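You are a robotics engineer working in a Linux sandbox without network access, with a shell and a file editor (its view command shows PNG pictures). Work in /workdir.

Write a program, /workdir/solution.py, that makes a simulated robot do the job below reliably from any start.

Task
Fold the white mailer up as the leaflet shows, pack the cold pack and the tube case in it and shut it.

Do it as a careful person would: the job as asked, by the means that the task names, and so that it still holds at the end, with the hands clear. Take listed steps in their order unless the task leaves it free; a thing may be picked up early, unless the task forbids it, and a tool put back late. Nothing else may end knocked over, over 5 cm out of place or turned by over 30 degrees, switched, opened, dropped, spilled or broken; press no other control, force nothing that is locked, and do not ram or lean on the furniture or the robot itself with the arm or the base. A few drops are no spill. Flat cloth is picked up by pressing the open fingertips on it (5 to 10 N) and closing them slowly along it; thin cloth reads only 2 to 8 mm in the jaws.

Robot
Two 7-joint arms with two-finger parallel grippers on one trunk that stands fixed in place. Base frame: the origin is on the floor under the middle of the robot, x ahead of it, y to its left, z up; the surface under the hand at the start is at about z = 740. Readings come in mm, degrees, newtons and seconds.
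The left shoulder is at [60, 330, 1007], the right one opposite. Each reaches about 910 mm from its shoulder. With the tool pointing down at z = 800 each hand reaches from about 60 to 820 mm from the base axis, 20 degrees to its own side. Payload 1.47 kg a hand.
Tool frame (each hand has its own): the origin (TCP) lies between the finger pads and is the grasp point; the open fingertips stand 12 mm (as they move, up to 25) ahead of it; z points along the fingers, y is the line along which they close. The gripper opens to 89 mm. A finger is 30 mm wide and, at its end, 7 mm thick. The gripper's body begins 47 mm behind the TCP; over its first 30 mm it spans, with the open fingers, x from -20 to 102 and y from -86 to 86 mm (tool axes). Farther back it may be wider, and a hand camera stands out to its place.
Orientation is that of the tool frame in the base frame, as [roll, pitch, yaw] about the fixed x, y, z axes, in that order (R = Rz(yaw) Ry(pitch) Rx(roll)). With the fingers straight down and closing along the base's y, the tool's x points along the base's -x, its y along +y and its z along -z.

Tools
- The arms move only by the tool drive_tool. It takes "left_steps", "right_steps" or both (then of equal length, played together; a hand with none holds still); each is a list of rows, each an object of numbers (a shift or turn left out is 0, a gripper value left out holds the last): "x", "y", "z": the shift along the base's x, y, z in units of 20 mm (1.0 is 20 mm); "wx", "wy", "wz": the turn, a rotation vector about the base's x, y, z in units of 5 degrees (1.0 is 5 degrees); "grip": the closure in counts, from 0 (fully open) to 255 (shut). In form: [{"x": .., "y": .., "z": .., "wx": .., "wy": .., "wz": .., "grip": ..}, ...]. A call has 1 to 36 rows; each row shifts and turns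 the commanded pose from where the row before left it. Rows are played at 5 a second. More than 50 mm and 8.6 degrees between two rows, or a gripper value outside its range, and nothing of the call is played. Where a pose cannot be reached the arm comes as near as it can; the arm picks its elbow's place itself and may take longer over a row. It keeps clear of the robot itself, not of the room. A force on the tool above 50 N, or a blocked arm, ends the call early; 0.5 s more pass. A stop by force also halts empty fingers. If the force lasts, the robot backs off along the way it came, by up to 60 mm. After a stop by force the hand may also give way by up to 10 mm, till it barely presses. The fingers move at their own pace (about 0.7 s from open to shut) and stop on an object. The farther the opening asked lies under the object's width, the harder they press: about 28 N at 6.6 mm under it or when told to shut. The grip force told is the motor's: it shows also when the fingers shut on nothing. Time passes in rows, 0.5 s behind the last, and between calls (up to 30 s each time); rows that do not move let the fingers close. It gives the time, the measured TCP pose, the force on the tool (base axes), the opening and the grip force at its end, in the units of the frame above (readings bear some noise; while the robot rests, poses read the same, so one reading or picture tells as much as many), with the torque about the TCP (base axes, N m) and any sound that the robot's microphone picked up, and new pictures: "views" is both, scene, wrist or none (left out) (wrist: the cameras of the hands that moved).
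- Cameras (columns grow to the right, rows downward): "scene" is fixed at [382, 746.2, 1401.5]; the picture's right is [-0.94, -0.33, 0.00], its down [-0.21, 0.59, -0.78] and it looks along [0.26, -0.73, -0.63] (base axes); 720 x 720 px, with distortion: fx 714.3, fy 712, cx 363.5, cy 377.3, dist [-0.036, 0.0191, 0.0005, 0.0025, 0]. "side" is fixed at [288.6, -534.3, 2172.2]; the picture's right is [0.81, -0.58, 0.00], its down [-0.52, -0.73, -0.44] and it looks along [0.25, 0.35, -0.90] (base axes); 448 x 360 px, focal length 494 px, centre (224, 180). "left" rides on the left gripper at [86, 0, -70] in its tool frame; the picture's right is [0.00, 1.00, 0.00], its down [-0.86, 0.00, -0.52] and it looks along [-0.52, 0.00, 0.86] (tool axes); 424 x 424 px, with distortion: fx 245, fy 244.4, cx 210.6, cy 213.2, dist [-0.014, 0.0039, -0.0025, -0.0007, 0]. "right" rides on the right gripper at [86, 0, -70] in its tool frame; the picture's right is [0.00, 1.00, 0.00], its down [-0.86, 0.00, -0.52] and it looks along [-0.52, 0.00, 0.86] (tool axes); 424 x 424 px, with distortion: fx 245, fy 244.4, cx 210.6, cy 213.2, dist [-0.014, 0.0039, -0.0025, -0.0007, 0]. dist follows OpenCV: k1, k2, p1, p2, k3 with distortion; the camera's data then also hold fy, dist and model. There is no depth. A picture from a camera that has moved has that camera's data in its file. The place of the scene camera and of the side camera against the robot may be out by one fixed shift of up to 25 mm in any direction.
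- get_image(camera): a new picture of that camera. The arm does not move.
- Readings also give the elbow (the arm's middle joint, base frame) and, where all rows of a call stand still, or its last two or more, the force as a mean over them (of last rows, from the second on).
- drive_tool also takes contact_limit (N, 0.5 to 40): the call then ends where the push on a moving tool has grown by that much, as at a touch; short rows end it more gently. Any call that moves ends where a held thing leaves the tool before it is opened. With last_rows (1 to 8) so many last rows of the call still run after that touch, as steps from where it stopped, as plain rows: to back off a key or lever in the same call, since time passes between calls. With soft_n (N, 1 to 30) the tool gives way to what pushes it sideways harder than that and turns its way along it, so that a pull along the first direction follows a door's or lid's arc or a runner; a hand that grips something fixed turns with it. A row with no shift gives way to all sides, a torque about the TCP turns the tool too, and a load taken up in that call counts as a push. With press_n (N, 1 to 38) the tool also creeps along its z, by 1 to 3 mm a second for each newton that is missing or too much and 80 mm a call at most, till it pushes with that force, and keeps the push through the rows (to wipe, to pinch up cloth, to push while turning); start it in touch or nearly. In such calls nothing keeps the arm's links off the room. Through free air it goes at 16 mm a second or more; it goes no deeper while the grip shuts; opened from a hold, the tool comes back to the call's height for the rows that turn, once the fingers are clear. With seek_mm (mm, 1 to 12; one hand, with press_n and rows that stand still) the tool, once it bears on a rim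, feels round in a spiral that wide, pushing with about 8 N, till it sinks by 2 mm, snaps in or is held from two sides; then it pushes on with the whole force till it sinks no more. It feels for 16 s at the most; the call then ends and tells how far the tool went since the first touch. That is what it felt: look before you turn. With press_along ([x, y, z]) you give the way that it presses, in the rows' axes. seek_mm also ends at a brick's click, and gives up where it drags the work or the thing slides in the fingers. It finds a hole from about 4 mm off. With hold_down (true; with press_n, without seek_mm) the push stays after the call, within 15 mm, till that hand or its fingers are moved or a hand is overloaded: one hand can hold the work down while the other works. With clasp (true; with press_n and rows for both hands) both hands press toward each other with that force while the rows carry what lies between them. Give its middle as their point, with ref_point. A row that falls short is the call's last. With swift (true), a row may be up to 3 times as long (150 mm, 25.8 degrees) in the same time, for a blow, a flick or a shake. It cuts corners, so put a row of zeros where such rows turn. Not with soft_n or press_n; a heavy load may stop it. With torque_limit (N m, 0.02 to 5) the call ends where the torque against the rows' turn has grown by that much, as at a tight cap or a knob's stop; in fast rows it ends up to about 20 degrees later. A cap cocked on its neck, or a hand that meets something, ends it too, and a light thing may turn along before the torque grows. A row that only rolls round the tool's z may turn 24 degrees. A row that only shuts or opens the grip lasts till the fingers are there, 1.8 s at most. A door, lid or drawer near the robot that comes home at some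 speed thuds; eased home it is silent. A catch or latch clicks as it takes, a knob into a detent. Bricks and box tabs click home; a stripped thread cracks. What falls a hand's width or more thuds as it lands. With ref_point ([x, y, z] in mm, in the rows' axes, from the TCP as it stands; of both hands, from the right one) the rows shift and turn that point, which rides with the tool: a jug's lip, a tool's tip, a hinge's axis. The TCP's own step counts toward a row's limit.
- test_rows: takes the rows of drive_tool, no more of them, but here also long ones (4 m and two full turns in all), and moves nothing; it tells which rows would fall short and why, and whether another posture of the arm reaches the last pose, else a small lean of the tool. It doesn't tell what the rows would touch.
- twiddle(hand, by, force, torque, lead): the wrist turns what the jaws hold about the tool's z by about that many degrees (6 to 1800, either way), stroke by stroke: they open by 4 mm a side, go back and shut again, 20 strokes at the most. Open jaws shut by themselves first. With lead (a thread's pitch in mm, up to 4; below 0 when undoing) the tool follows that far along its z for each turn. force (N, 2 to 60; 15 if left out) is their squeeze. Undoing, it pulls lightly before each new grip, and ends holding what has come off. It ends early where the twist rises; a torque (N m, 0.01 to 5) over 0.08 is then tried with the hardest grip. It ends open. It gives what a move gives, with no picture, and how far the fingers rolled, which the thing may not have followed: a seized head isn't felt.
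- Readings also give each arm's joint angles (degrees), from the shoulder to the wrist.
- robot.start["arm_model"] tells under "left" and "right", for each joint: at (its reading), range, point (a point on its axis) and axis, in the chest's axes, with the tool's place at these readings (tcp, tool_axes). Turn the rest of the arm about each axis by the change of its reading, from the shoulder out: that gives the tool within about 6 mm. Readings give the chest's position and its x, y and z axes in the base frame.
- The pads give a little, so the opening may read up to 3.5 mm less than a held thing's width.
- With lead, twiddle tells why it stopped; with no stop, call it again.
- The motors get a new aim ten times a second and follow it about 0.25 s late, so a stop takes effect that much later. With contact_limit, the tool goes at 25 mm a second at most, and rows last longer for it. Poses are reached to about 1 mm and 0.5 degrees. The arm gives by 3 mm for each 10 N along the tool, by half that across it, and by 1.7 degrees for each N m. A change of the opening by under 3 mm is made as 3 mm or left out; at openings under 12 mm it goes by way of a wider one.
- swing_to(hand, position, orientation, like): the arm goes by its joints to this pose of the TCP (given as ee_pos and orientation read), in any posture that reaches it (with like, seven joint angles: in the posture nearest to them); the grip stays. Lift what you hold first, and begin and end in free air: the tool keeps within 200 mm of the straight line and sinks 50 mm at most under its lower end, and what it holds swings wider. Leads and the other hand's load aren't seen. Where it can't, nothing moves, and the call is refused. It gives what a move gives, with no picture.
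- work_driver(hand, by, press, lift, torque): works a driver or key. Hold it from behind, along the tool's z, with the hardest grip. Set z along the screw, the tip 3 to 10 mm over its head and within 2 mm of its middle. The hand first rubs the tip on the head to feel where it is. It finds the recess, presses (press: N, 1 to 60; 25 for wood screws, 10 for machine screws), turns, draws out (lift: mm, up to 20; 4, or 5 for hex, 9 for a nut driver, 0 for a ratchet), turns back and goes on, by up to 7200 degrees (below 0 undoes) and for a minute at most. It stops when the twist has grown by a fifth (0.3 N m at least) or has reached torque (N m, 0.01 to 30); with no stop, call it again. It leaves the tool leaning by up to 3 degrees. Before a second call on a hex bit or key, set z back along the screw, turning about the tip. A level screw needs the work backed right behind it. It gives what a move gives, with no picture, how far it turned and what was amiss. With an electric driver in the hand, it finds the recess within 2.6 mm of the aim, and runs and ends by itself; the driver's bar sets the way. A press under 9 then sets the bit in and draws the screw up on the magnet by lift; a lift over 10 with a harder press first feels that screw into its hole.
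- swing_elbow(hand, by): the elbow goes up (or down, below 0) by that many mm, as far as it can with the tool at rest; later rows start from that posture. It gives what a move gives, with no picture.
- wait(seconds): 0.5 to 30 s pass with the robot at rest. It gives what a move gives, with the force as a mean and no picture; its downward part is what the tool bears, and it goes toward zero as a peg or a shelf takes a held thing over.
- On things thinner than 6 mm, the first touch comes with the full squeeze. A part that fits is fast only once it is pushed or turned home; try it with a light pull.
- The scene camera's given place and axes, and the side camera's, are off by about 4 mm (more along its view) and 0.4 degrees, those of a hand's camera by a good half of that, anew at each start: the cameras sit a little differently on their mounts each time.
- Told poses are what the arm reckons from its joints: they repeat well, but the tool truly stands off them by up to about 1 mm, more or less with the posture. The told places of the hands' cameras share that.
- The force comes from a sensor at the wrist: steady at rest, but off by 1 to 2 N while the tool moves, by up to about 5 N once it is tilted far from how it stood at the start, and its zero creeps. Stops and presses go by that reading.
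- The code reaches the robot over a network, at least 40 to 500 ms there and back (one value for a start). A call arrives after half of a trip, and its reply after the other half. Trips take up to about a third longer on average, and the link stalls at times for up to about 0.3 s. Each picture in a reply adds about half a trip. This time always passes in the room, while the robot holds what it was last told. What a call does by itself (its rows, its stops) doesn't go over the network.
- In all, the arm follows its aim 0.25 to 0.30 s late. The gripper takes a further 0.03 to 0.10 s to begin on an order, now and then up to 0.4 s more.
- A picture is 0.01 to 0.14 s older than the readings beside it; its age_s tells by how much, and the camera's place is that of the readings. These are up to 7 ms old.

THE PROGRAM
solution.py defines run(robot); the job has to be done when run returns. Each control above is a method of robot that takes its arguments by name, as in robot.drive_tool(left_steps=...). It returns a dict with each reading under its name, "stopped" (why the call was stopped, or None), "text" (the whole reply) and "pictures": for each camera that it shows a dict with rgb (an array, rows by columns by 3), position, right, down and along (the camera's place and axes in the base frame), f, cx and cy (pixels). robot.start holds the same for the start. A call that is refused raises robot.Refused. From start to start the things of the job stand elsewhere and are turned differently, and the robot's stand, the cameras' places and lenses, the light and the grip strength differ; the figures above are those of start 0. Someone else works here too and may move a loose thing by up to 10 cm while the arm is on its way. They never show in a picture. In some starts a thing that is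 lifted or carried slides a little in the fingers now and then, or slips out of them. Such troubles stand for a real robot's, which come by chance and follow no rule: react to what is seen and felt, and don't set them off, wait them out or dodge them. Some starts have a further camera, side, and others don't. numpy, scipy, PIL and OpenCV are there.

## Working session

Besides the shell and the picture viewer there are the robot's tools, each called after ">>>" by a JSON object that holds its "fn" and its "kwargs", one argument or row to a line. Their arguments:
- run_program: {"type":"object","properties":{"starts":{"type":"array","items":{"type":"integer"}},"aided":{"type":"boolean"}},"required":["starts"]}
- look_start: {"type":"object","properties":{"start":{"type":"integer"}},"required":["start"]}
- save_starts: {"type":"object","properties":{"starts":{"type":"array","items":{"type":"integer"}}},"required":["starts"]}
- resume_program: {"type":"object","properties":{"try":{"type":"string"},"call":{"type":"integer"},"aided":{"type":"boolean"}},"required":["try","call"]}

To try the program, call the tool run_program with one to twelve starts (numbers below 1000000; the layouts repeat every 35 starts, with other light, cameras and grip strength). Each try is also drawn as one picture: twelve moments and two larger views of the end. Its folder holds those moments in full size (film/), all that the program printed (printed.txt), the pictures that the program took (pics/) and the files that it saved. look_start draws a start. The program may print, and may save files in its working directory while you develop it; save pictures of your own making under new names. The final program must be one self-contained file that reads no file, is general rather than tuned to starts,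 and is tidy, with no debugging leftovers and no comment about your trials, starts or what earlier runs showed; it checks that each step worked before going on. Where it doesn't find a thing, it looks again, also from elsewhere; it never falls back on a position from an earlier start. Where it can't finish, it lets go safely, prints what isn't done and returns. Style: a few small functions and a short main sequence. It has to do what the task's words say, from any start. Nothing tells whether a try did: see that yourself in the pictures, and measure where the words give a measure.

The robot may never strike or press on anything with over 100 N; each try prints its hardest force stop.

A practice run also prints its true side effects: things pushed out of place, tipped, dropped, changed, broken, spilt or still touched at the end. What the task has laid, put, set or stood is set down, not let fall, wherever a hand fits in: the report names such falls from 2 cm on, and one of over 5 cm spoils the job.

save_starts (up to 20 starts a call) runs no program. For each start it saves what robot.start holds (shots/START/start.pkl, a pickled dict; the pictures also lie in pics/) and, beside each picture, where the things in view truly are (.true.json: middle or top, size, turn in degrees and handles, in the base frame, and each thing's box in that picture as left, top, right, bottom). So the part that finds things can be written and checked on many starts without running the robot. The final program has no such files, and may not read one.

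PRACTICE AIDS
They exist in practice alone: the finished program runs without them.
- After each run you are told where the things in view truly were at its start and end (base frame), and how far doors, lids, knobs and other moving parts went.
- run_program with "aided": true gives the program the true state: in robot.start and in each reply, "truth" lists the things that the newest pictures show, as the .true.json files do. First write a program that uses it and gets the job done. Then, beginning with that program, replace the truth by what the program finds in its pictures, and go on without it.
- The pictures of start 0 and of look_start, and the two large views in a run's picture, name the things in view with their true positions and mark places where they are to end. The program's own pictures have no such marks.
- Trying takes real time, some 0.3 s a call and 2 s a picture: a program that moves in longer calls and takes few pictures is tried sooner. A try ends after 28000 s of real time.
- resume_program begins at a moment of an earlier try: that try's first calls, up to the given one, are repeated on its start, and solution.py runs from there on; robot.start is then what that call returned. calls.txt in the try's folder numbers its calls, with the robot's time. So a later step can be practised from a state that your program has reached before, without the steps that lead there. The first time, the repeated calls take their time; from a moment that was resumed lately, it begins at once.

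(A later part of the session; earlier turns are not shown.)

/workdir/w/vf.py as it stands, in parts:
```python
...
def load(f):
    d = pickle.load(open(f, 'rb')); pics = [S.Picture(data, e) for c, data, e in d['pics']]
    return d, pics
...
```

```bash
cd /workdir; sed -n 900,1390p w/sol.py
```

```text
    s = job.lid_side
    pusher, holder, lane = job.hands[s], job.hands[-s], -20 * s
    pin_floor(job, holder, -15 * s, -38, 50)
    job.expect('back wall', 82, 8)
    job.expect('lid', 0, 1.5)
    for side in SIDES.values():
        job.expect(f'{side} back ear', -9, 4)
    overfold(job, pusher, 1, 223, (55, 14), [(16, 223, lane), (100, 223, lane), (105, 72, lane), (156, 72, lane)],
             [(95, 72, lane), (95, 223, lane), (70, 223, lane)])
    lift_off(holder, 90, 60)
    look(job)
    require_angle(job, 'back wall', 74, 100)


def over_lid(job, hand, R):
    """Takes the hand from its side of the table over the raised lid."""
    high = Pose(job.box(0, -25, 280), R, 0)
    hand.go(hand.aim.moved(Z * (high.tip[2] - hand.aim.tip[2])), hand.within_reach(high))


def draw_back_to_edge(job, hand):
    """Draws the front wall further over the table's edge if a finger would only get under its ear."""
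    for _ in range(4):
        short = abs(free_lane(job, -1, 63)) - 86
        if short < 8:
            return
        way = X * min(short / 0.65, 60)
        pose = resting(job.box(0, -95, CARD) + way, tool(hand.side, 10))
        hand.go(pose.moved(Z * 70), pose.moved(Z * 9), pose)
        drag({hand: [pose.moved(-way)]})
        look(job, slack=25)


def raise_front_wall(job):
    s = job.lid_side
    pusher, holder, lane = job.hands[-s], job.hands[s], -30 * s
    draw_back_to_edge(job, pusher)
    over_lid(job, holder, tool(s, 3))
    pin_floor(job, holder, 15 * s, 8, 3)
    job.expect('front wall', 83, 6)
    overfold(job, pusher, -1, 63, (35,), [(80, 63, lane), (144, 70, lane)], [(72, 63, lane)])
    lift_off(holder, 100)
    over_lid(job, holder, holder.aim.R)
    above = holder.picture()
    holder.go(viewpoint(job, holder).moved(Z * 80))
    look(job)
    require_past(job, 'front wall', 60, [above])


# ---------------------------------------------------------------- holding the box by its front wall

def on_front_wall(box, side, v=-54, z=30, gap=0):
    return Pose(box(35 * side, v, z), box.tool(side, camera=90), gap)


def aside(box, side):
    return Pose(box(230 * side, -30, 150), box.tool(side, 40), 0)


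def grip_front_wall(job, hand):
    box, s = job.box, hand.side
    v = -54 - 40 * cos(job.angles['front wall'])
    hand.go(on_front_wall(box, s, v, 80, 30), step=30)
    require(not hand.go(on_front_wall(box, s, v, 30, 30), step=10, contact_limit=10), 'the fingers meet the mailer')
    hand.go(on_front_wall(box, s), rows=7)
    require(hand.grips(CARD), 'the front wall is not in the jaws')
    job.holder = hand
    job.expect('front wall', 90, 1)


def release_front_wall(job):
    hand, box = job.holder, job.box
    if hand:
        hand.set_gap(22)
        hand.shift(Z * 55, step=20)
        hand.resync()
        hand.go(Pose(box(170 * hand.side, -75, 130), hand.aim.R))
        forget_hold(job)


def forget_hold(job):
    if job.holder and not job.rolled:
        job.expect('front wall', 85, 5)
    job.holder = None


def hold_with(job, side):
    """Has that hand hold the box down by its front wall; returns the other one."""
    hand = job.hands[side]
    if job.holder is not hand or not hand.grips(CARD):
        release_front_wall(job)
        look(job)
        if not on_bench(job):
            turn_to_bench(job)
            return hold_with(job, side)
        hand.go(Pose(job.box(170 * side, -75, 130), job.box.tool(side, camera=90)))
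        grip_front_wall(job, hand)
        hand.bear_down(10)
        require(look(job, slack=4) < 15, 'the mailer has been moved')
    return job.hands[-side]


def on_bench(job):
    bench = bench_place(job)
    return np.linalg.norm(job.box.origin - bench.origin) < 35 and abs(wrap(job.box.yaw - bench.yaw)) < 12


def turn_to_bench(job):
    """Carries the box by its front wall, just clear of the table."""
    s, bench = 1 if cos(job.box.yaw) > 0 else -1, bench_place(job)
    hand, other = job.hands[s], job.hands[-s]
    other.go(aside(bench, -s).moved(vec(0, -120 * s, 50)))
    over_lid(job, hand, job.box.tool(s, camera=90))
    grip_front_wall(job, hand)
    way = job.box.toward(bench, int(abs(wrap(bench.yaw - job.box.yaw)) / 5) + 2)
    job.box = way[len(way) // 2]
    hand.go(*[on_front_wall(frame, s, z=36) for frame in way], on_front_wall(bench, s), step=20, carrying=True)
    hand.bear_down(10)
    job.box = bench
    look(job, slack=8)
    require(on_bench(job), 'the mailer has not come along')


# ---------------------------------------------------------------- ears, side walls and lid

def tip_path(box, side, lean, *points):
    return [Pose(box(side * u, v, z), box.tool(side, lean), 0) for u, v, z in points]


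def fold_ears(job, side):
    """Sweeps both ears of one end in and far past square, so that they spring back to square."""
    hand = hold_with(job, -side)
    box = job.box
    front = (124, -82), (122, -65), (116, -46), (95, -30), (74, -8), (56, -22), (54, -25)
    back = (124, 95), (122, 70), (116, 50), (95, 32), (74, 10), (56, 24), (54, 30)
    ears = [f'{hand.name} front ear', f'{hand.name} back ear']
    hand.go(aside(box, side))
    for ear, end, keys, rest in zip(ears, (-1, 1), (front, back), (83, 93)):
        poses = tip_path(box, side, 55, *[(u, v, 16) for u, v in keys])
        job.expect(ear, rest, 5)
        hand.go(*tip_path(box, side, 55, (165, keys[0][1], 35)), poses[0])
        hand.go(*poses[1:], step=10)
        job.wait(1)
        hand.go(*tip_path(box, side, 55, (60, 5 * end, 25), (130, 0, 110), (170, 0, 100)), step=20)
    hand.go(aside(box, side))
    look(job, back=0, slack=4)
    for ear in ears:
        require_past(job, ear, 0, job.pictures)


def straighten_back_wall(job, hand):
    """The wall top only passes over the back ear while the back wall is nearly upright."""
    box, s = job.box, hand.side
    hand.go(aside(box, s), *tip_path(box, s, 55, (165, 125, 110), (150, 125, 60), (70, 115, 30)))
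    hand.go(*tip_path(box, s, 55, (70, 68, 30)), step=8)
    job.wait(10)
    hand.go(*tip_path(box, s, 55, (70, 110, 30), (150, 120, 60), (200, 60, 110)), step=15)
    job.expect('back wall', 86, 5)
    look(job, slack=4)
    require_angle(job, 'back wall', 82, 96)


def over_side_wall(box, side, u, z, rise, gap):
    """The pose with the inner jaw's tip at u, z and the body rising outward at that angle."""
    across = box.along(-side * sin(rise), 0, cos(rise))
    return fingertips(box(side * u, -5, z) - across * gap / 2, box.tool(side, 90 - rise), gap)


def seat_tabs(hand, box):
    """Pinches the double wall low down and draws it toward the floor till both tabs have clicked."""
    pinch = (62, 22, 90, 34), (72, 20, 90, 24), (79, 21, 90, 17), (85, 24, 90, 10)
    for _ in range(3):
        hand.go(*[over_side_wall(box, hand.side, *key) for key in pinch], step=6, rows=3)
        hand.set_gap(0)
        pulled = 0
        while hand.link.clicks < TABS and pulled < 24:
            hand.shift(-4 * Z, rows=3)
            pulled += 4
        hand.shift(0.7 * pulled * Z)
        hand.set_gap(35)
        if hand.link.clicks >= TABS:
            return


def under_side_wall(box, side):
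    """The way to the place beside a side wall from which a finger goes in under it."""
    pose = behind_panel(box, (side * 93.2, 0), (side, 0), 18, 129, -25).moved(box.along(45 * side, 0))
    return pose.moved(Z * 90), pose


def raise_side_wall(job, side):
    """Lifts the box to get a finger under one end and bends that wall up so far that it stays off the table."""
    hand = hold_with(job, -side)
    box, holder = job.box, job.holder
    poses = sweep(box, (side * 93.2, 0), (side, 0), (18, 129, -25), (56, 129, -25))
    hand.go(*under_side_wall(box, side))
    holder.shift(Z * 55, step=15, carrying=True)
    hand.go(poses[0], step=15)
    require(holder.grips(CARD), 'the mailer has slipped out')
    holder.shift(-Z * 55, step=15, carrying=True)
    holder.bear_down(10)
    job.expect(f'{hand.name} outer wall', 19, 6)
    job.expect(f'{hand.name} wall top', 2, 2)
    job.expect(f'{hand.name} inner wall', 2, 2)
    hand.go(*poses, *poses[::-1], *under_side_wall(box, side)[::-1], step=20)
    look(job, slack=4)
    require_angle(job, f'{hand.name} outer wall', 11, 40)
    job.link.clicks = 0


def roll_side_wall(job, side):
    """Sweeps the outer wall upright and rolls the inner wall over the ears till its tabs are in their slots."""
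    hand = hold_with(job, -side)
    if job.link.clicks < TABS and not job.rolled:
        straighten_back_wall(job, hand)
    box = job.box
    for part, angle in (('outer wall', 90), ('wall top', 80), ('inner wall', 99), ('front ear', 90), ('back ear', 90)):
        job.expect(f'{hand.name} {part}', angle, 0.5)
    if job.link.clicks < TABS:
        hand.go(*under_side_wall(box, side))
        hand.go(*sweep(box, (side * 93.2, 0), (side, 0), (18, 129, -25), (60, 129, -20), (90, 125, -5)), step=20)
        over = (73, 91, 60, 20), (56, 81, 68, 48), (53, 68, 72, 48), (53, 50, 78, 45), (54, 34, 85, 43)
        hand.go(*[over_side_wall(box, side, *key) for key in over], step=6, rows=3)
        seat_tabs(hand, box)
        hand.shift(Z * 100)
        hand.go(aside(box, side))
    require(job.link.clicks >= TABS, f'the {hand.name} tabs have not clicked')
    job.rolled.add(side)
    job.bent_from.clear()
    job.expect('back wall', 89, 1)
    look(job, slack=4)


def on_lid(angle, along, off=0):
    """v and z of a point on a panel that starts at the origin and leans forward from upright by angle."""
    return along * vec(-sin(angle), cos(angle)) + off * vec(cos(angle), sin(angle))


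def fold_flap(job, side):
    """Grips the tuck flap from the side and turns it so far that it keeps enough spring to hold the lid shut."""
    def grip(angle, u, gap):
        flap = box.along(0, -sin(angle), cos(angle))
        return fingertips(box(side * u, 57, 169) + 36 * flap, pointing(box.along(-side, 0), flap), gap)

    hand = hold_with(job, -side)
    box, start = job.box, job.angles['flap']
    if start > 45:
        return
    hand.go(aside(box, side).moved(Z * 50), grip(start, 165, 45), grip(start, 60, 45), step=30)
    hand.go(grip(start, 60, 0), rows=6)
    require(hand.grips(CARD), 'the flap is not in the jaws')
    job.expect('flap', 55, 8)
    hand.go(*[grip(angle, 60, 0) for angle in np.linspace(start, 120, 16)])
    hand.go(*[grip(angle, 60, 0) for angle in np.linspace(120, 70, 8)])
    hand.go(grip(70, 60, 25), rows=3)
    hand.go(grip(70, 180, 25), aside(box, side))
    look(job, slack=4)
    require_angle(job, 'flap', 40, 80)


def fold_wing(job, side, lean_lid=False):
    """Sweeps a lid wing flat onto the lid, so that it springs back to square.

    With lean_lid the push goes on and leaves the lid leaning back, out of the way of the packing hand.
    """
    def beside_lid(u, off):
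        return u, *(HINGE + on_lid(lid, 58, off))

    def leaning(angle):
        return 34, *(HINGE + (-15, 11) + on_lid(-angle, 58, -6))

    hand = hold_with(job, -side)
    box, lid, wing = job.box, job.angles['lid'], f'{hand.name} wing'
    keys = (118, 16), (112, -6), (90, -26), (66, -44), (44, -30), (34, -12)
    job.expect(wing, 94, 2)
    hand.go(aside(box, side), *tip_path(box, side, 80, (175, 30, 135), beside_lid(165, 51), beside_lid(122, 46)))
    hand.go(*tip_path(box, side, 80, *[beside_lid(*key) for key in keys]), step=10)
    if lean_lid:
        job.expect('lid', -30, 8)
        angles = [a for a in (12, 24, 36, 48, 58, 68) if a > -lid] + [74, 74, 74, 56, 38, 20]
        hand.go(*tip_path(box, side, 80, *map(leaning, angles)))
    hand.go(*tip_path(box, side, 80, (42, -20, 126), (160, -25, 135)), step=20)
    hand.go(aside(box, side))
    look(job, slack=4)
    hand.go(Pose(job.box(60 * side, 110, 265), job.box.tool(side)))
    require_past(job, wing, 72, [hand.picture()], 0.25)
    hand.go(viewpoint(job, hand))
    if lean_lid:
        require_angle(job, 'lid', -45, -15)


# ---------------------------------------------------------------- packing and shutting

def look_inside(job, hand, name, level):
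    """Where the item lies in the box, or None."""
    look(job)
    hand.go(hand.within_reach(Pose(job.box(0, -70, 210), job.box.tool(hand.side, camera=90), FULL_GAP)))
    item = find_item([hand.picture()], name, job.edge, level)
    hand.go(viewpoint(job, hand))
    return item if item and (np.abs(job.box.local(item.origin)[:2]) < (96, 57)).all() else None


def slide_item(hand, item, goal, R):
    """Feels for the item's top and draws it to goal under the shut fingertips."""
    hand.go(*[hand.within_reach(Pose(item(0, 0, z), R, 0)) for z in (190, 90)])
    hand.go(hand.within_reach(Pose(item(0, 0, item.level + item.height), R)), step=5, contact_limit=3)
    felt = hand.aim.tip[2] - TABLE
    R = turn(Z, wrap(2 * (goal.yaw - item.yaw)) / 2) @ R
    drag({hand: [Pose(goal(0, 0, felt), hand.reaching(goal(0, 0, felt + 70), R))]})
    hand.go(hand.within_reach(Pose(goal(0, 0, 200), R)))


def clear_of_box(job, hand, name):
    """The item on the table, once there is room for the open jaws between it and the box."""
    item = spot_item(job, name, job.pictures)
    u, v, _ = job.box.local(item.origin)
    away = job.box.along(u - np.clip(u, -96, 96), min(v + 57, -1))
    gap = np.linalg.norm(away)
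    if gap > 90:
        return item
    goal = Frame(*(item.origin + away * (100 / gap - 1))[:2], item.yaw)
    camera = np.clip(np.degrees(np.arctan2(away[1] * hand.side, away[0])), -45, 90)
    slide_item(hand, item, goal, tool(hand.side, camera=camera))
    look(job)
    return spot_item(job, name, job.pictures)


def way_out(box, side):
    """From inside the box over its front wall, clear of the lid."""
    R = box.tool(side, camera=90)
    return [Pose(box(u * side, v, z), R) for u, v, z in ((0, -4, 85), (0, -50, 95), (170, -65, 130))]


def pick_in_box(job, hand, item):
    R = over_item(hand, item, 24).R
    hand.go(*way_out(job.box, hand.side)[::-1], Pose(item(0, 0, 85), R))
    grasp(hand, item, R, 12)
    return item


def put_in(job, hand, item, level):
    """Carries the held item low over the table, across the front wall and down on what lies there up to level.

    One that is held on edge is set down tipped so far that it keels over.
    """
    def way(*points, tilt=0):
        R = job.box.tool(hand.side, ahead=tilt, camera=90)
        return [holding_at(job.box(u * hand.side, v, 0), z, item, held, R) for u, v, z in points]

    held, crossing = in_hand(hand, item), []
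    if not item.level:
        hand.go(*way((210, -108, 16), (90, -108, 16)), step=25, carrying=True)
        look(job, [job.hands[-hand.side]])
        held = in_hand(hand, item)
        crossing = way((50, -108, 16), (40, -98, 80), (0, -40, 80), (0, -4, 80))
    v, tilt = (-3, 0) if item.flat else (7, np.degrees(np.arctan2(item.width, item.height)) + 10)
    above, down = way((0, v, level + 25), (0, v, level), tilt=tilt)
    hand.go(*crossing, above, step=25, carrying=True)
    if hand.go(down, step=4, contact_limit=3, carrying=True):
        hand.shift(Z * 2)
    hand.set_gap(item.width + (4 if item.flat else 12))
    hand.go(hand.aim.moved(-hand.aim.R[:, 2] * 30), *way_out(job.box, hand.side), step=20)


def centred(item, middle, slack):
    """Whether the item lies within slack of middle across the box, and its ends clear of the lid's wings."""
    u, v, _ = np.abs(middle.local(block(item.origin, item.R, item.size))).max(0) - item.size / 2
    return u < 11 and v < slack


def pack(job, name, side, level):
    """Goes on till the item has been set down in the box and lies there flat and clear of the lid."""
    hand, set_down = job.hands[side], False
    release_front_wall(job)
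    for _ in range(8):
        item = look_inside(job, hand, name, level)
        done, middle = item and item.flat and set_down, Frame(*job.box(0, -3, 0)[:2], job.box.yaw)
        if item and not centred(item, middle, 18 if done else 7):
            require(job.box.x > job.edge + 40, 'the box stands too close to the edge')
            slide_item(hand, item, middle, tool(side, camera=90))
        elif done:
            return
        else:
            item = pick_in_box(job, hand, item) if item else pick(job, hand, clear_of_box(job, hand, name))
            put_in(job, hand, item, level)
            set_down = True
    raise Trouble(f'the {name} does not come to lie in the box')


def astride(box, side, lid, flap, along, tilt=0, spare=0):
    """Open jaws over the flap's crease: one holds the lid at its angle, the other the flap at its own."""
    front = on_lid(lid, 104.7) + on_lid(lid + flap, along, CARD / 2)
    gap = (CARD / 2 - front @ on_lid(lid, 0, 1)) / cos(lid - tilt) + spare
    v, z = HINGE + front + on_lid(tilt, 0, gap / 2)
    return fingertips(box(10 * side, v, z), box.tool(side, ahead=tilt, camera=90), gap)


def pressing_lid(box, side, lid, along, gap):
    v, z = HINGE - (gap / 2, 0) + on_lid(lid, along, CARD / 2)
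    return fingertips(box(10 * side, v, z), box.tool(side, camera=90), gap)


def shut_lid(job):
    """One hand holds the box by a side wall; the other keeps the flap bent in and brings the lid down."""
    holder, hand = job.hands[1], job.hands[-1]
    look(job)
    box, rest = job.box, job.angles['lid']
    R = box.tool(1, 12, camera=90)
    rim = fingertips(box(88.5, 0, 67) + 15 * R[:, 0], R, 40)
    holder.go(rim.moved(box.along(60, -25, 40)), rim.moved(box.along(0, -10, 14)), rim.moved(Z * 7), step=25)
    holder.go(rim, step=4)
    holder.bear_down(16)
    job.expect('lid', 90, 6)
    job.expect('flap', 90, 2)
    above = astride(box, -1, rest, 35, 48, rest, 14)
    hand.go(hand.aim.moved(Z * 80), above.moved(Z * 50), above)
    keys = [(rest, 58, 44, rest, 12), (rest, 80, 42, rest, 10), (rest, 100, 41, rest + 4, 8),
            (rest, 112, 40, 0.6 * rest, 3), (rest / 2, 112, 40, rest / 3), (0, 112, 40), (15, 112, 39),
            (30, 112, 38), (45, 113, 32)]
    hand.go(*[astride(box, -1, *key) for key in keys], step=5, rows=3)
    keys = [(50, 56, 44), (56, 55, 44), (62, 55, 44), (66, 55, 44),
            (73, 56, 52), (78, 66, 52), (83, 78, 52), (87, 88, 52), (90, 92, 52), (93, 92, 52)]
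    hand.go(*[pressing_lid(box, -1, *key) for key in keys], step=5, rows=3)
    hand.shift(Z * 60, step=15)
    lift_off(holder, 60)
    look(job)
    require_angle(job, 'lid', 84, 98)
    for angle in (72, 45, 10, -25):
        require_past(job, 'lid', angle, job.pictures)


# ---------------------------------------------------------------- main sequence

def let_go(job):
    """Sets down what is held, opens the hands and draws them back from whatever they touch."""
    forget_hold(job)
    job.wait(0.5)
    for hand in job.hands.values():
        with contextlib.suppress(Trouble):
            if any(hand.grips(across) for size in ITEMS.values() for across in size[1:]):
                hand.shift(Z * (TABLE - hand.aim.tip[2]), step=5, contact_limit=6)
            hand.set_gap(min(hand.read('grip_width') + 10, FULL_GAP))
            hand.shift(-hand.aim.R[:, 2] * 70, step=15)
            hand.resync()
            hand.shift(Z * max(0, TABLE + 260 - hand.aim.tip[2]))


def attempt(job, step, *args):
    """Does a step and tells whether it worked; after trouble it lets go, finds the mailer again and starts over."""
    job.bent_from.clear()
    for again in range(6):
        try:
            if again:
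                find_mailer(job)
            step(job, *args)
            return True
        except Trouble as trouble:
            print(f'{step.__name__}: {trouble}')
            let_go(job)
    return False


def steps(job):
    s, pictures = job.lid_side, job.pictures
    return [
        (set_aside, 'cold pack', 1, pictures), (set_aside, 'tube case', -1, pictures),
        (raise_back_wall,), (raise_front_wall,), (turn_to_bench,),
        (fold_ears, -s), (fold_ears, s),
        (raise_side_wall, s), (roll_side_wall, s), (raise_side_wall, -s), (roll_side_wall, -s),
        (fold_flap, -s), (fold_wing, -s), (fold_wing, s, True),
        (pack, 'cold pack', 1, CARD), (pack, 'tube case', -1, CARD + ITEMS['cold pack'][2]),
        (shut_lid,),
    ]


def run(robot):
    job = Job(robot)
    if not attempt(job, survey):
        print('Nothing is done: the mailer was not found.')
        return
    to_do = steps(job)
    while to_do and attempt(job, *to_do[0]):
        del to_do[0]
    undone = ', '.join(step.__name__.replace('_', ' ') for step, *_ in to_do)
    print(f'Not done: {undone}.' if undone else 'The mailer is folded, packed and shut.')
```

```bash
cd /workdir; cat w/trials.py; cat w/evi.py; cat w/build.sh; tail -30 w/extra.py; ls | head -50
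```

```text
def where(job, name, tag):
    job.link.robot.T = {}
    for c in ('scene', 'right' if name == 'cold pack' else 'left'): job.link.robot.get_image(camera=c)
    t = job.link.robot.T.get(name); m = job.link.robot.T['white mailer']
    say(tag, name, t and (Frame(*m['centre'][:2], m['yaw']).local(vec(*t['centre'])).round(), t['yaw'], t['tilt']), 'box', m['centre'][:2], m['yaw'], 't', job.link.robot.t)
def say(*a):
    log(*a); print(*a)
def drop_at(job, name, side, level, V):
    hand = job.hands[side]
    item = look_inside(job, hand, name, level)
    middle = Frame(*job.box(0, -3, 0)[:2], job.box.yaw)
    if item and not centred(item, middle, 7):
        slide_item(hand, item, middle, tool(side, camera=90)); item = look_inside(job, hand, name, level)
    item = pick_in_box(job, hand, item) if item else pick(job, hand, clear_of_box(job, hand, name))
    held, R = in_hand(hand, item), job.box.tool(side, camera=90)
    pts = ((0, -3, 80), (5, V, 80)) if item.level else ((210, -108, 16), (50, -108, 16), (40, -98, 80), (15, V, 80))
    hand.go(*[holding_at(job.box(u * side, v, 0), z, item, held, R) for u, v, z in pts], step=25, carrying=True)
    hand.set_gap(item.width + 2); job.wait(1); let_go(job)
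    where(job, name, f'DROP {V}')
def trials(job, name, side, level, Vs):
    release_front_wall(job)
    for V in Vs:
        if V is not None and not attempt(job, drop_at, name, side, level, V): return False
        find_mailer(job)
        ok = attempt(job, pack, name, side, level); where(job, name, f'  -> {ok}')
        if not ok: return False
    return True
import sys,glob,pickle,numpy as np
sys.path.insert(0,'/workdir/w'); import sol
from multiprocessing import Pool
def one(f):
    d=pickle.load(open(f,'rb')); t=d['truth']
    try: P=[sol.Picture(r[1],r[2]) for r in d['pics']]
    except Exception as e: return None
    L,W,H=sol.ITEMS[d['name']]; out=[]
    for size in ((L,W,H),(L,H,W)):
        try: out.append(sol.find_lying(P,d['name'],d['edge'],d['level'],size))
        except sol.Trouble as e: out.append((None,-1))
    return f,d['name'],d['level'],t and (t['centre'],t['yaw'],t['tilt']),[(i and np.round([i.x,i.y,i.yaw]).tolist(),round(float(o),2)) for i,o in out],round(P[0].position[2]-740)
if __name__=='__main__':
    F=[f for r in sys.argv[1:] for f in sorted(glob.glob(f'/workdir/runs/{r}*/item*.pkl'))]
    R=[r for r in Pool(4).map(one,F) if r]
    pickle.dump(R,open('/workdir/w/evi.pkl','wb'))
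    flat=[r for r in R if r[3] and r[3][2] in (0,180) and r[4][0][0]]
    d=np.array([r[4][1][1]-r[4][0][1] for r in flat]); print(len(R),len(flat),np.percentile(d,[0,50,90,99,100]), np.percentile([r[4][0][1] for r in flat],[0,1,10,50]))
    for r in R:
        if r[3] and 10<r[3][2]<170 or r[4][1][1]>r[4][0][1]-0.08 and r[4][1][0] or r[4][1][1]<0: print(r[0][14:],*r[1:])
#!/bin/bash
# build.sh LAST RETRY [run:step ...] -> solution.py (dev build); prints the call to resume from for each run:step
cd /workdir; L=$1; T=$2; shift; shift; R=""
for a in "$@"; do r=${a%:*}; k=${a#*:}; S=$(grep -h "^STATE $k " runs/$r*/log.txt | tail -1 | cut -d' ' -f3-); R="$R($k, $S), "; echo $(basename runs/$r*) $(echo "$S" | grep -o "'n': [0-9]*"); done
cat w/sol.py w/dev.py > solution.py; echo "LAST, RETRY, RESUMES = $L, $T, [$R]" >> solution.py
[ -f w/extra.py ] && cat w/extra.py >> solution.py; python3 -m pyflakes solution.py 2>/dev/null | grep -v "redefinition\|imported but" ; python3 -c "import solution"
    hand = job.hands[side]
    item = look_inside(job, hand, name, level)
    middle = Frame(*job.box(0, -3, 0)[:2], job.box.yaw)
    if item and not centred(item, middle, 7):
        slide_item(hand, item, middle, tool(side, camera=90)); item = look_inside(job, hand, name, level)
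    item = pick_in_box(job, hand, item) if item else pick(job, hand, clear_of_box(job, hand, name))
    held, R = in_hand(hand, item), job.box.tool(side, camera=90)
    pts = ((0, -3, 80), (5, V, 80)) if item.level else ((210, -108, 16), (50, -108, 16), (40, -98, 80), (15, V, 80))
    hand.go(*[holding_at(job.box(u * side, v, 0), z, item, held, R) for u, v, z in pts], step=25, carrying=True)
    hand.set_gap(item.width + 2); job.wait(1); let_go(job)
    where(job, name, f'DROP {V}')
def trials(job, name, side, level, Vs):
    release_front_wall(job)
    for V in Vs:
        if V is not None and not attempt(job, drop_at, name, side, level, V): return False
        find_mailer(job)
        ok = attempt(job, pack, name, side, level); where(job, name, f'  -> {ok}')
        if not ok: return False
    return True

DROPS = [([684.0, -31.0], ([-57, -52], [-98, -75])), ([609.0, -3.0], ([-75, -48], [-70, -45])), ([611.0, 19.0], ([-68, -52], [-75, -40])), ([596.0, 60.0], ([-52, -62], [-62, -52])), ([589.0, 20.0], ([-57, -44], [-45, -72])), ([636.0, 158.0], ([-75, -36], [-48, -78])), ([547.0, 40.0], ([-54, -78], [-56, -42])), ([523.0, 208.0], ([-50, -72], [-74, -36]))]
_steps = steps
def do_trials(job, *a):
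    assert trials(job, *a)
def steps(job):
    S = _steps(job)
    c = [t for t in job.link.robot.start['truth'] if t['name'] == 'white mailer'][0]['centre'][:2]
    Vc, Vt = min(DROPS, key=lambda d: np.linalg.norm(vec(*d[0]) - c))[1]
    S[14], S[15] = (do_trials, 'cold pack', 1, 3, Vc), (do_trials, 'tube case', -1, 20, Vt)
    return S
pics
runs
shots
solution.py
start0
w
```

```bash
cd /workdir; python3 w/evi.py 088_start22 088_start16; diff w/sol_v7.py w/sol.py | grep -c '^[<>]'; grep -n "^def pack" -A22 w/sol_v7.py; grep -n "^def put_in\|^def clear_of_box\|^def slide_item\|^def look_inside" -A20 w/sol_v7.py | head -100
```

```text
77 62 [-0.69   -0.445  -0.421  -0.4022 -0.39  ] [0.91 0.91 0.92 0.92]
088_start22/item332.pkl cold pack 3 ([505.0, 19.0, 770.0], 87.0, 90) [([520.0, 10.0, 87.0], 0.37), ([507.0, 12.0, 86.0], 0.77)] 303
088_start22/item344.pkl cold pack 3 ([485.0, 6.0, 770.0], 86.0, 90) [([497.0, -5.0, 86.0], 0.36), ([488.0, 2.0, 86.0], 0.66)] 305
088_start22/item356.pkl cold pack 3 ([479.0, 6.0, 770.0], 87.0, 90) [([491.0, -5.0, 87.0], 0.36), ([482.0, 1.0, 87.0], 0.66)] 304
088_start22/item368.pkl cold pack 3 ([478.0, 6.0, 770.0], 88.0, 90) [([488.0, -5.0, 88.0], 0.35), ([481.0, 2.0, 88.0], 0.64)] 304
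088_start22/item380.pkl cold pack 3 ([470.0, 8.0, 770.0], 87.0, 90) [([480.0, -2.0, 87.0], 0.35), ([473.0, 5.0, 88.0], 0.62)] 304
088_start22/item404.pkl cold pack 3 ([472.0, 6.0, 770.0], 86.0, 90) [([482.0, -5.0, 87.0], 0.36), ([475.0, 3.0, 87.0], 0.62)] 304
088_start22/item428.pkl cold pack 3 ([476.0, 5.0, 770.0], 86.0, 90) [([486.0, -6.0, 86.0], 0.36), ([479.0, -1.0, 86.0], 0.64)] 304
088_start22/item452.pkl cold pack 3 ([477.0, 3.0, 770.0], 85.0, 90) [([486.0, -8.0, 85.0], 0.36), ([480.0, 0.0, 85.0], 0.62)] 303
088_start22/item476.pkl cold pack 3 ([478.0, 1.0, 770.0], 85.0, 90) [([487.0, -10.0, 85.0], 0.36), ([481.0, -4.0, 85.0], 0.64)] 304
088_start22/item500.pkl cold pack 3 ([479.0, 0.0, 770.0], 84.0, 90) [([488.0, -10.0, 85.0], 0.36), ([481.0, -4.0, 85.0], 0.63)] 303
088_start16/item330.pkl cold pack 3 ([558.0, 20.0, 770.0], 85.0, 90) [([570.0, 12.0, 85.0], 0.35), ([558.0, 15.0, 85.0], 0.74)] 304
088_start16/item342.pkl cold pack 3 ([540.0, 9.0, 770.0], 85.0, 90) [([550.0, -0.0, 85.0], 0.35), ([541.0, 7.0, 85.0], 0.66)] 305
215
1215:def pack(job, name, side, level):
1216-    hand = job.hands[side]
1217-    release_front_wall(job)
1218-    for _ in range(4):
1219-        item = look_inside(job, hand, name, level)
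1220-        if not item:
1221-            put_in(job, hand, name, level)
1222-        elif in_lids_way(job.box, name, item):
1223-            require(job.box.x > job.edge + 50, 'the box stands too close to the edge')
1224-            slide_item(hand, item, level + ITEMS[name][2], Frame(*job.box(0, -3, 0)[:2], job.box.yaw), 90)
1225-        else:
1226-            return
1227-    raise Trouble(f'the {name} does not come to lie in the box')
1228-
1229-
1230-def astride(box, side, lid, flap, along, tilt=0, spare=0):
1231-    """Open jaws over the flap's crease: one holds the lid at its angle, the other the flap at its own."""
1232-    front = on_lid(lid, 104.7) + on_lid(lid + flap, along, CARD / 2)
1233-    gap = (CARD / 2 - front @ on_lid(lid, 0, 1)) / cos(lid - tilt) + spare
1234-    v, z = HINGE + front + on_lid(tilt, 0, gap / 2)
1235-    return fingertips(box(10 * side, v, z), box.tool(side, ahead=tilt, camera=90), gap)
1236-
1237-
1159:def look_inside(job, hand, name, level):
1160-    """Where the item lies in the box, or None."""
1161-    look(job)
1162-    hand.go(hand.within_reach(Pose(job.box(0, -70, 210), job.box.tool(hand.side, camera=90), FULL_GAP)))
1163-    item = find_item([hand.picture()], name, job.edge, level)
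1164-    hand.go(viewpoint(job, hand))
1165-    return item if item and (np.abs(job.box.local(item.origin)[:2]) < (80, 50)).all() else None
1166-
1167-
1168:def slide_item(hand, item, top, goal, camera):
1169-    """Feels for the item's top and draws it to goal under the shut fingertips."""
1170-    pose = Pose(item(0, 0, top), tool(hand.side, camera=camera), 0)
1171-    hand.go(pose.moved(Z * 170), pose.moved(Z * (70 - top)))
1172-    hand.go(pose, step=5, contact_limit=3)
1173-    swung = turn(Z, wrap(2 * (goal.yaw - item.yaw)) / 2)
1174-    drag({hand: [Pose(hand.aim.tip + goal.origin - item.origin, swung @ pose.R)]})
1175-    hand.shift(Z * 100)
1176-
1177-
1178:def clear_of_box(job, hand, name):
1179-    """Where the item lies, once there is room for the open jaws between it and the box."""
1180-    item = spot_item(job, name, job.pictures)
1181-    u, v, _ = job.box.local(item.origin)
1182-    away = job.box.along(u - np.clip(u, -96, 96), min(v + 57, 0))
1183-    gap = np.linalg.norm(away)
1184-    require(gap > 0, f'the {name} lies on the box')
1185-    if gap > 90:
1186-        return item
1187-    goal = Frame(*(item.origin + away * (115 / gap - 1))[:2], item.yaw)
1188-    slide_item(hand, item, ITEMS[name][2], goal, np.clip(np.degrees(np.arctan2(away[1] * hand.side, away[0])), -45, 90))
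1189-    look(job)
1190-    return spot_item(job, name, job.pictures)
1191-
1192-
1193:def put_in(job, hand, name, level):
1194-    """Carries the item low over the table to the front wall, over that, and down on what lies there up to level."""
1195-    def way(*points):
1196-        return [holding_at(box(u * hand.side, v, 0), z, name, held, R) for u, v, z in points]
1197-
1198-    pick(job, hand, name, clear_of_box(job, hand, name))
1199-    box, R, held = job.box, job.box.tool(hand.side, camera=90), in_hand(hand, name)
1200-    hand.go(*way((210, -108, 16), (90, -108, 16)), step=25, carrying=True)
1201-    look(job, [job.hands[-hand.side]])
1202-    box, R, held = job.box, job.box.tool(hand.side, camera=90), in_hand(hand, name)
1203-    hand.go(*way((50, -108, 16), (40, -98, 80), (0, -40, 80), (0, -4, 80), (0, -3, 45)), step=25, carrying=True)
1204-    if hand.go(*way((0, -3, level)), step=4, contact_limit=3, carrying=True):
1205-        hand.shift(Z * 2)
1206-    hand.set_gap(ITEMS[name][1] + 4)
1207-    hand.go(Pose(box(0, -4, 85), R), Pose(box(0, -50, 95), R), Pose(box(170 * hand.side, -65, 130), R), step=20)
1208-
1209-
1210-def in_lids_way(box, name, item):
1211-    u, v, _ = box.local(block(item.origin, item.R, ITEMS[name])).T
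1212-    return np.abs(u).max() > ITEMS[name][0] / 2 + 11 or v.min() < -48
1213-
```

```bash
cd /workdir; ls runs/*/item*.pkl | cut -d/ -f2 | cut -d_ -f1 | sort | uniq -c; python3 w/evi.py $(ls runs/*/item*.pkl | cut -d/ -f2 | cut -d_ -f1 | sort -u | tr '\n' ' ') > /tmp/evi.txt; head -1 /tmp/evi.txt; python3 - <<'E'
import pickle,numpy as np
R=pickle.load(open('/workdir/w/evi.pkl','rb'))
flat=[r for r in R if r[3] and (r[3][2]<10 or r[3][2]>170)]
print(len(flat))
for r in sorted(flat,key=lambda r:r[4][0][1]-r[4][1][1])[:12]: print(r[0][14:],*r[1:])
print('edge')
edge=[r for r in R if r[3] and 80<r[3][2]<100]
for r in sorted(edge,key=lambda r:r[4][1][1])[:14]: print(r[0][14:],*r[1:])
print('lean')
for r in R:
    if r[3] and 10<=r[3][2]<=170 and not 80<r[3][2]<100: print(r[0][14:],*r[1:])
E
```

```text
      2 051
      2 053
      1 056
      6 058
      8 059
     11 060
     17 061
     29 064
     46 066
     64 068
    124 069
      4 075
    141 076
      9 081
     18 082
      4 083
    134 084
     10 085
     33 086
      4 087
    213 088
880 654 [-0.69   -0.52   -0.36   -0.2053 -0.11  ] [0.64 0.89 0.92 0.96]
761
088_start24/item327.pkl cold pack 3 ([636.0, 155.0, 748.0], -86.0, 180) [(None, 0.0), ([630.0, 112.0, 183.0], 0.32)] 304
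058_start3/item246.pkl cold pack 3.0 ([650.0, 353.0, 748.0], -65.0, 0) [(None, 0.0), (None, 0.0)] 303
058_start3/item275.pkl tube case 20.0 ([711.0, -303.0, 751.0], -125.0, 0) [(None, 0.0), (None, 0.0)] 303
060_start2/item240.pkl cold pack 3.0 ([652.0, 318.0, 748.0], -84.0, 0) [(None, 0.0), (None, 0.0)] 303
060_start2/item268.pkl tube case 20.0 ([652.0, -489.0, 751.0], -12.0, 0) [(None, 0.0), (None, 0.0)] 305
061_start4/item272.pkl cold pack 3.0 ([601.0, 326.0, 748.0], 172.0, 0) [(None, 0.0), (None, 0.0)] 304
061_start4/item303.pkl tube case 20.0 ([485.0, -465.0, 751.0], -6.0, 0) [(None, 0.0), (None, 0.0)] 304
061_start6/item229.pkl cold pack 3.0 ([783.0, 398.0, 748.0], -28.0, 0) [(None, 0.0), (None, 0.0)] 300
061_start6/item251.pkl cold pack 3.0 ([783.0, 398.0, 748.0], -28.0, 0) [(None, 0.0), (None, 0.0)] 300
061_start6/item273.pkl cold pack 3.0 ([783.0, 398.0, 748.0], -28.0, 0) [(None, 0.0), (None, 0.0)] 300
061_start6/item295.pkl cold pack 3.0 ([783.0, 398.0, 748.0], -28.0, 0) [(None, 0.0), (None, 0.0)] 300
064_start22/item266.pkl cold pack 3.0 ([458.0, 510.0, 748.0], 104.0, 0) [(None, 0.0), (None, 0.0)] 305
edge
088_start22/item380.pkl cold pack 3 ([470.0, 8.0, 770.0], 87.0, 90) [([480.0, -2.0, 87.0], 0.35), ([473.0, 5.0, 88.0], 0.62)] 304
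088_start22/item404.pkl cold pack 3 ([472.0, 6.0, 770.0], 86.0, 90) [([482.0, -5.0, 87.0], 0.36), ([475.0, 3.0, 87.0], 0.62)] 304
088_start22/item452.pkl cold pack 3 ([477.0, 3.0, 770.0], 85.0, 90) [([486.0, -8.0, 85.0], 0.36), ([480.0, 0.0, 85.0], 0.62)] 303
088_start22/item500.pkl cold pack 3 ([479.0, 0.0, 770.0], 84.0, 90) [([488.0, -10.0, 85.0], 0.36), ([481.0, -4.0, 85.0], 0.63)] 303
088_start22/item368.pkl cold pack 3 ([478.0, 6.0, 770.0], 88.0, 90) [([488.0, -5.0, 88.0], 0.35), ([481.0, 2.0, 88.0], 0.64)] 304
088_start22/item428.pkl cold pack 3 ([476.0, 5.0, 770.0], 86.0, 90) [([486.0, -6.0, 86.0], 0.36), ([479.0, -1.0, 86.0], 0.64)] 304
088_start22/item476.pkl cold pack 3 ([478.0, 1.0, 770.0], 85.0, 90) [([487.0, -10.0, 85.0], 0.36), ([481.0, -4.0, 85.0], 0.64)] 304
088_start16/item342.pkl cold pack 3 ([540.0, 9.0, 770.0], 85.0, 90) [([550.0, -0.0, 85.0], 0.35), ([541.0, 7.0, 85.0], 0.66)] 305
088_start22/item344.pkl cold pack 3 ([485.0, 6.0, 770.0], 86.0, 90) [([497.0, -5.0, 86.0], 0.36), ([488.0, 2.0, 86.0], 0.66)] 305
088_start22/item356.pkl cold pack 3 ([479.0, 6.0, 770.0], 87.0, 90) [([491.0, -5.0, 87.0], 0.36), ([482.0, 1.0, 87.0], 0.66)] 304
088_start6/item300.pkl cold pack 3 ([559.0, 9.0, 770.0], 97.0, 90) [([528.0, -5.0, 97.0], 0.43), ([547.0, -2.0, 97.0], 0.72)] 298
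088_start16/item330.pkl cold pack 3 ([558.0, 20.0, 770.0], 85.0, 90) [([570.0, 12.0, 85.0], 0.35), ([558.0, 15.0, 85.0], 0.74)] 304
084_start16/item336.pkl cold pack 3.0 ([560.0, 21.0, 770.0], 89.0, 90) [([573.0, 14.0, 89.0], 0.33), ([560.0, 16.0, 89.0], 0.76)] 303
084_start16/item357.pkl cold pack 3.0 ([560.0, 21.0, 770.0], 89.0, 90) [([573.0, 14.0, 89.0], 0.33), ([560.0, 16.0, 88.0], 0.76)] 304
lean
076_start98/item395.pkl tube case 20.0 ([550.0, -20.0, 765.0], -89.0, 46) [([550.0, -20.0, 91.0], 0.92), ([559.0, -20.0, 91.0], 0.5)] 304
086_start74/item591.pkl tube case 20 ([420.0, 0.0, 781.0], -90.0, 76) [([415.0, 3.0, 89.0], 0.92), ([428.0, 2.0, 89.0], 0.78)] 302
086_start74/item619.pkl tube case 20 ([429.0, -2.0, 767.0], -90.0, 142) [([431.0, -1.0, 90.0], 0.93), ([444.0, -1.0, 90.0], 0.83)] 303
086_start74/item671.pkl tube case 20 ([427.0, -1.0, 765.0], -90.0, 30) [([430.0, 1.0, 90.0], 0.94), ([443.0, -0.0, 90.0], 0.77)] 304
088_start0/item265.pkl cold pack 3 ([601.0, 30.0, 768.0], -90.0, 63) [([600.0, 34.0, 100.0], 0.68), ([590.0, 35.0, 90.0], 0.45)] 304
088_start9/item310.pkl cold pack 3 ([514.0, 16.0, 771.0], 89.0, 56) [([523.0, 10.0, 90.0], 0.62), ([517.0, 12.0, 97.0], 0.71)] 304
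088_start9/item322.pkl cold pack 3 ([515.0, 15.0, 770.0], 89.0, 54) [([523.0, 11.0, 89.0], 0.65), ([517.0, 12.0, 97.0], 0.68)] 303
```

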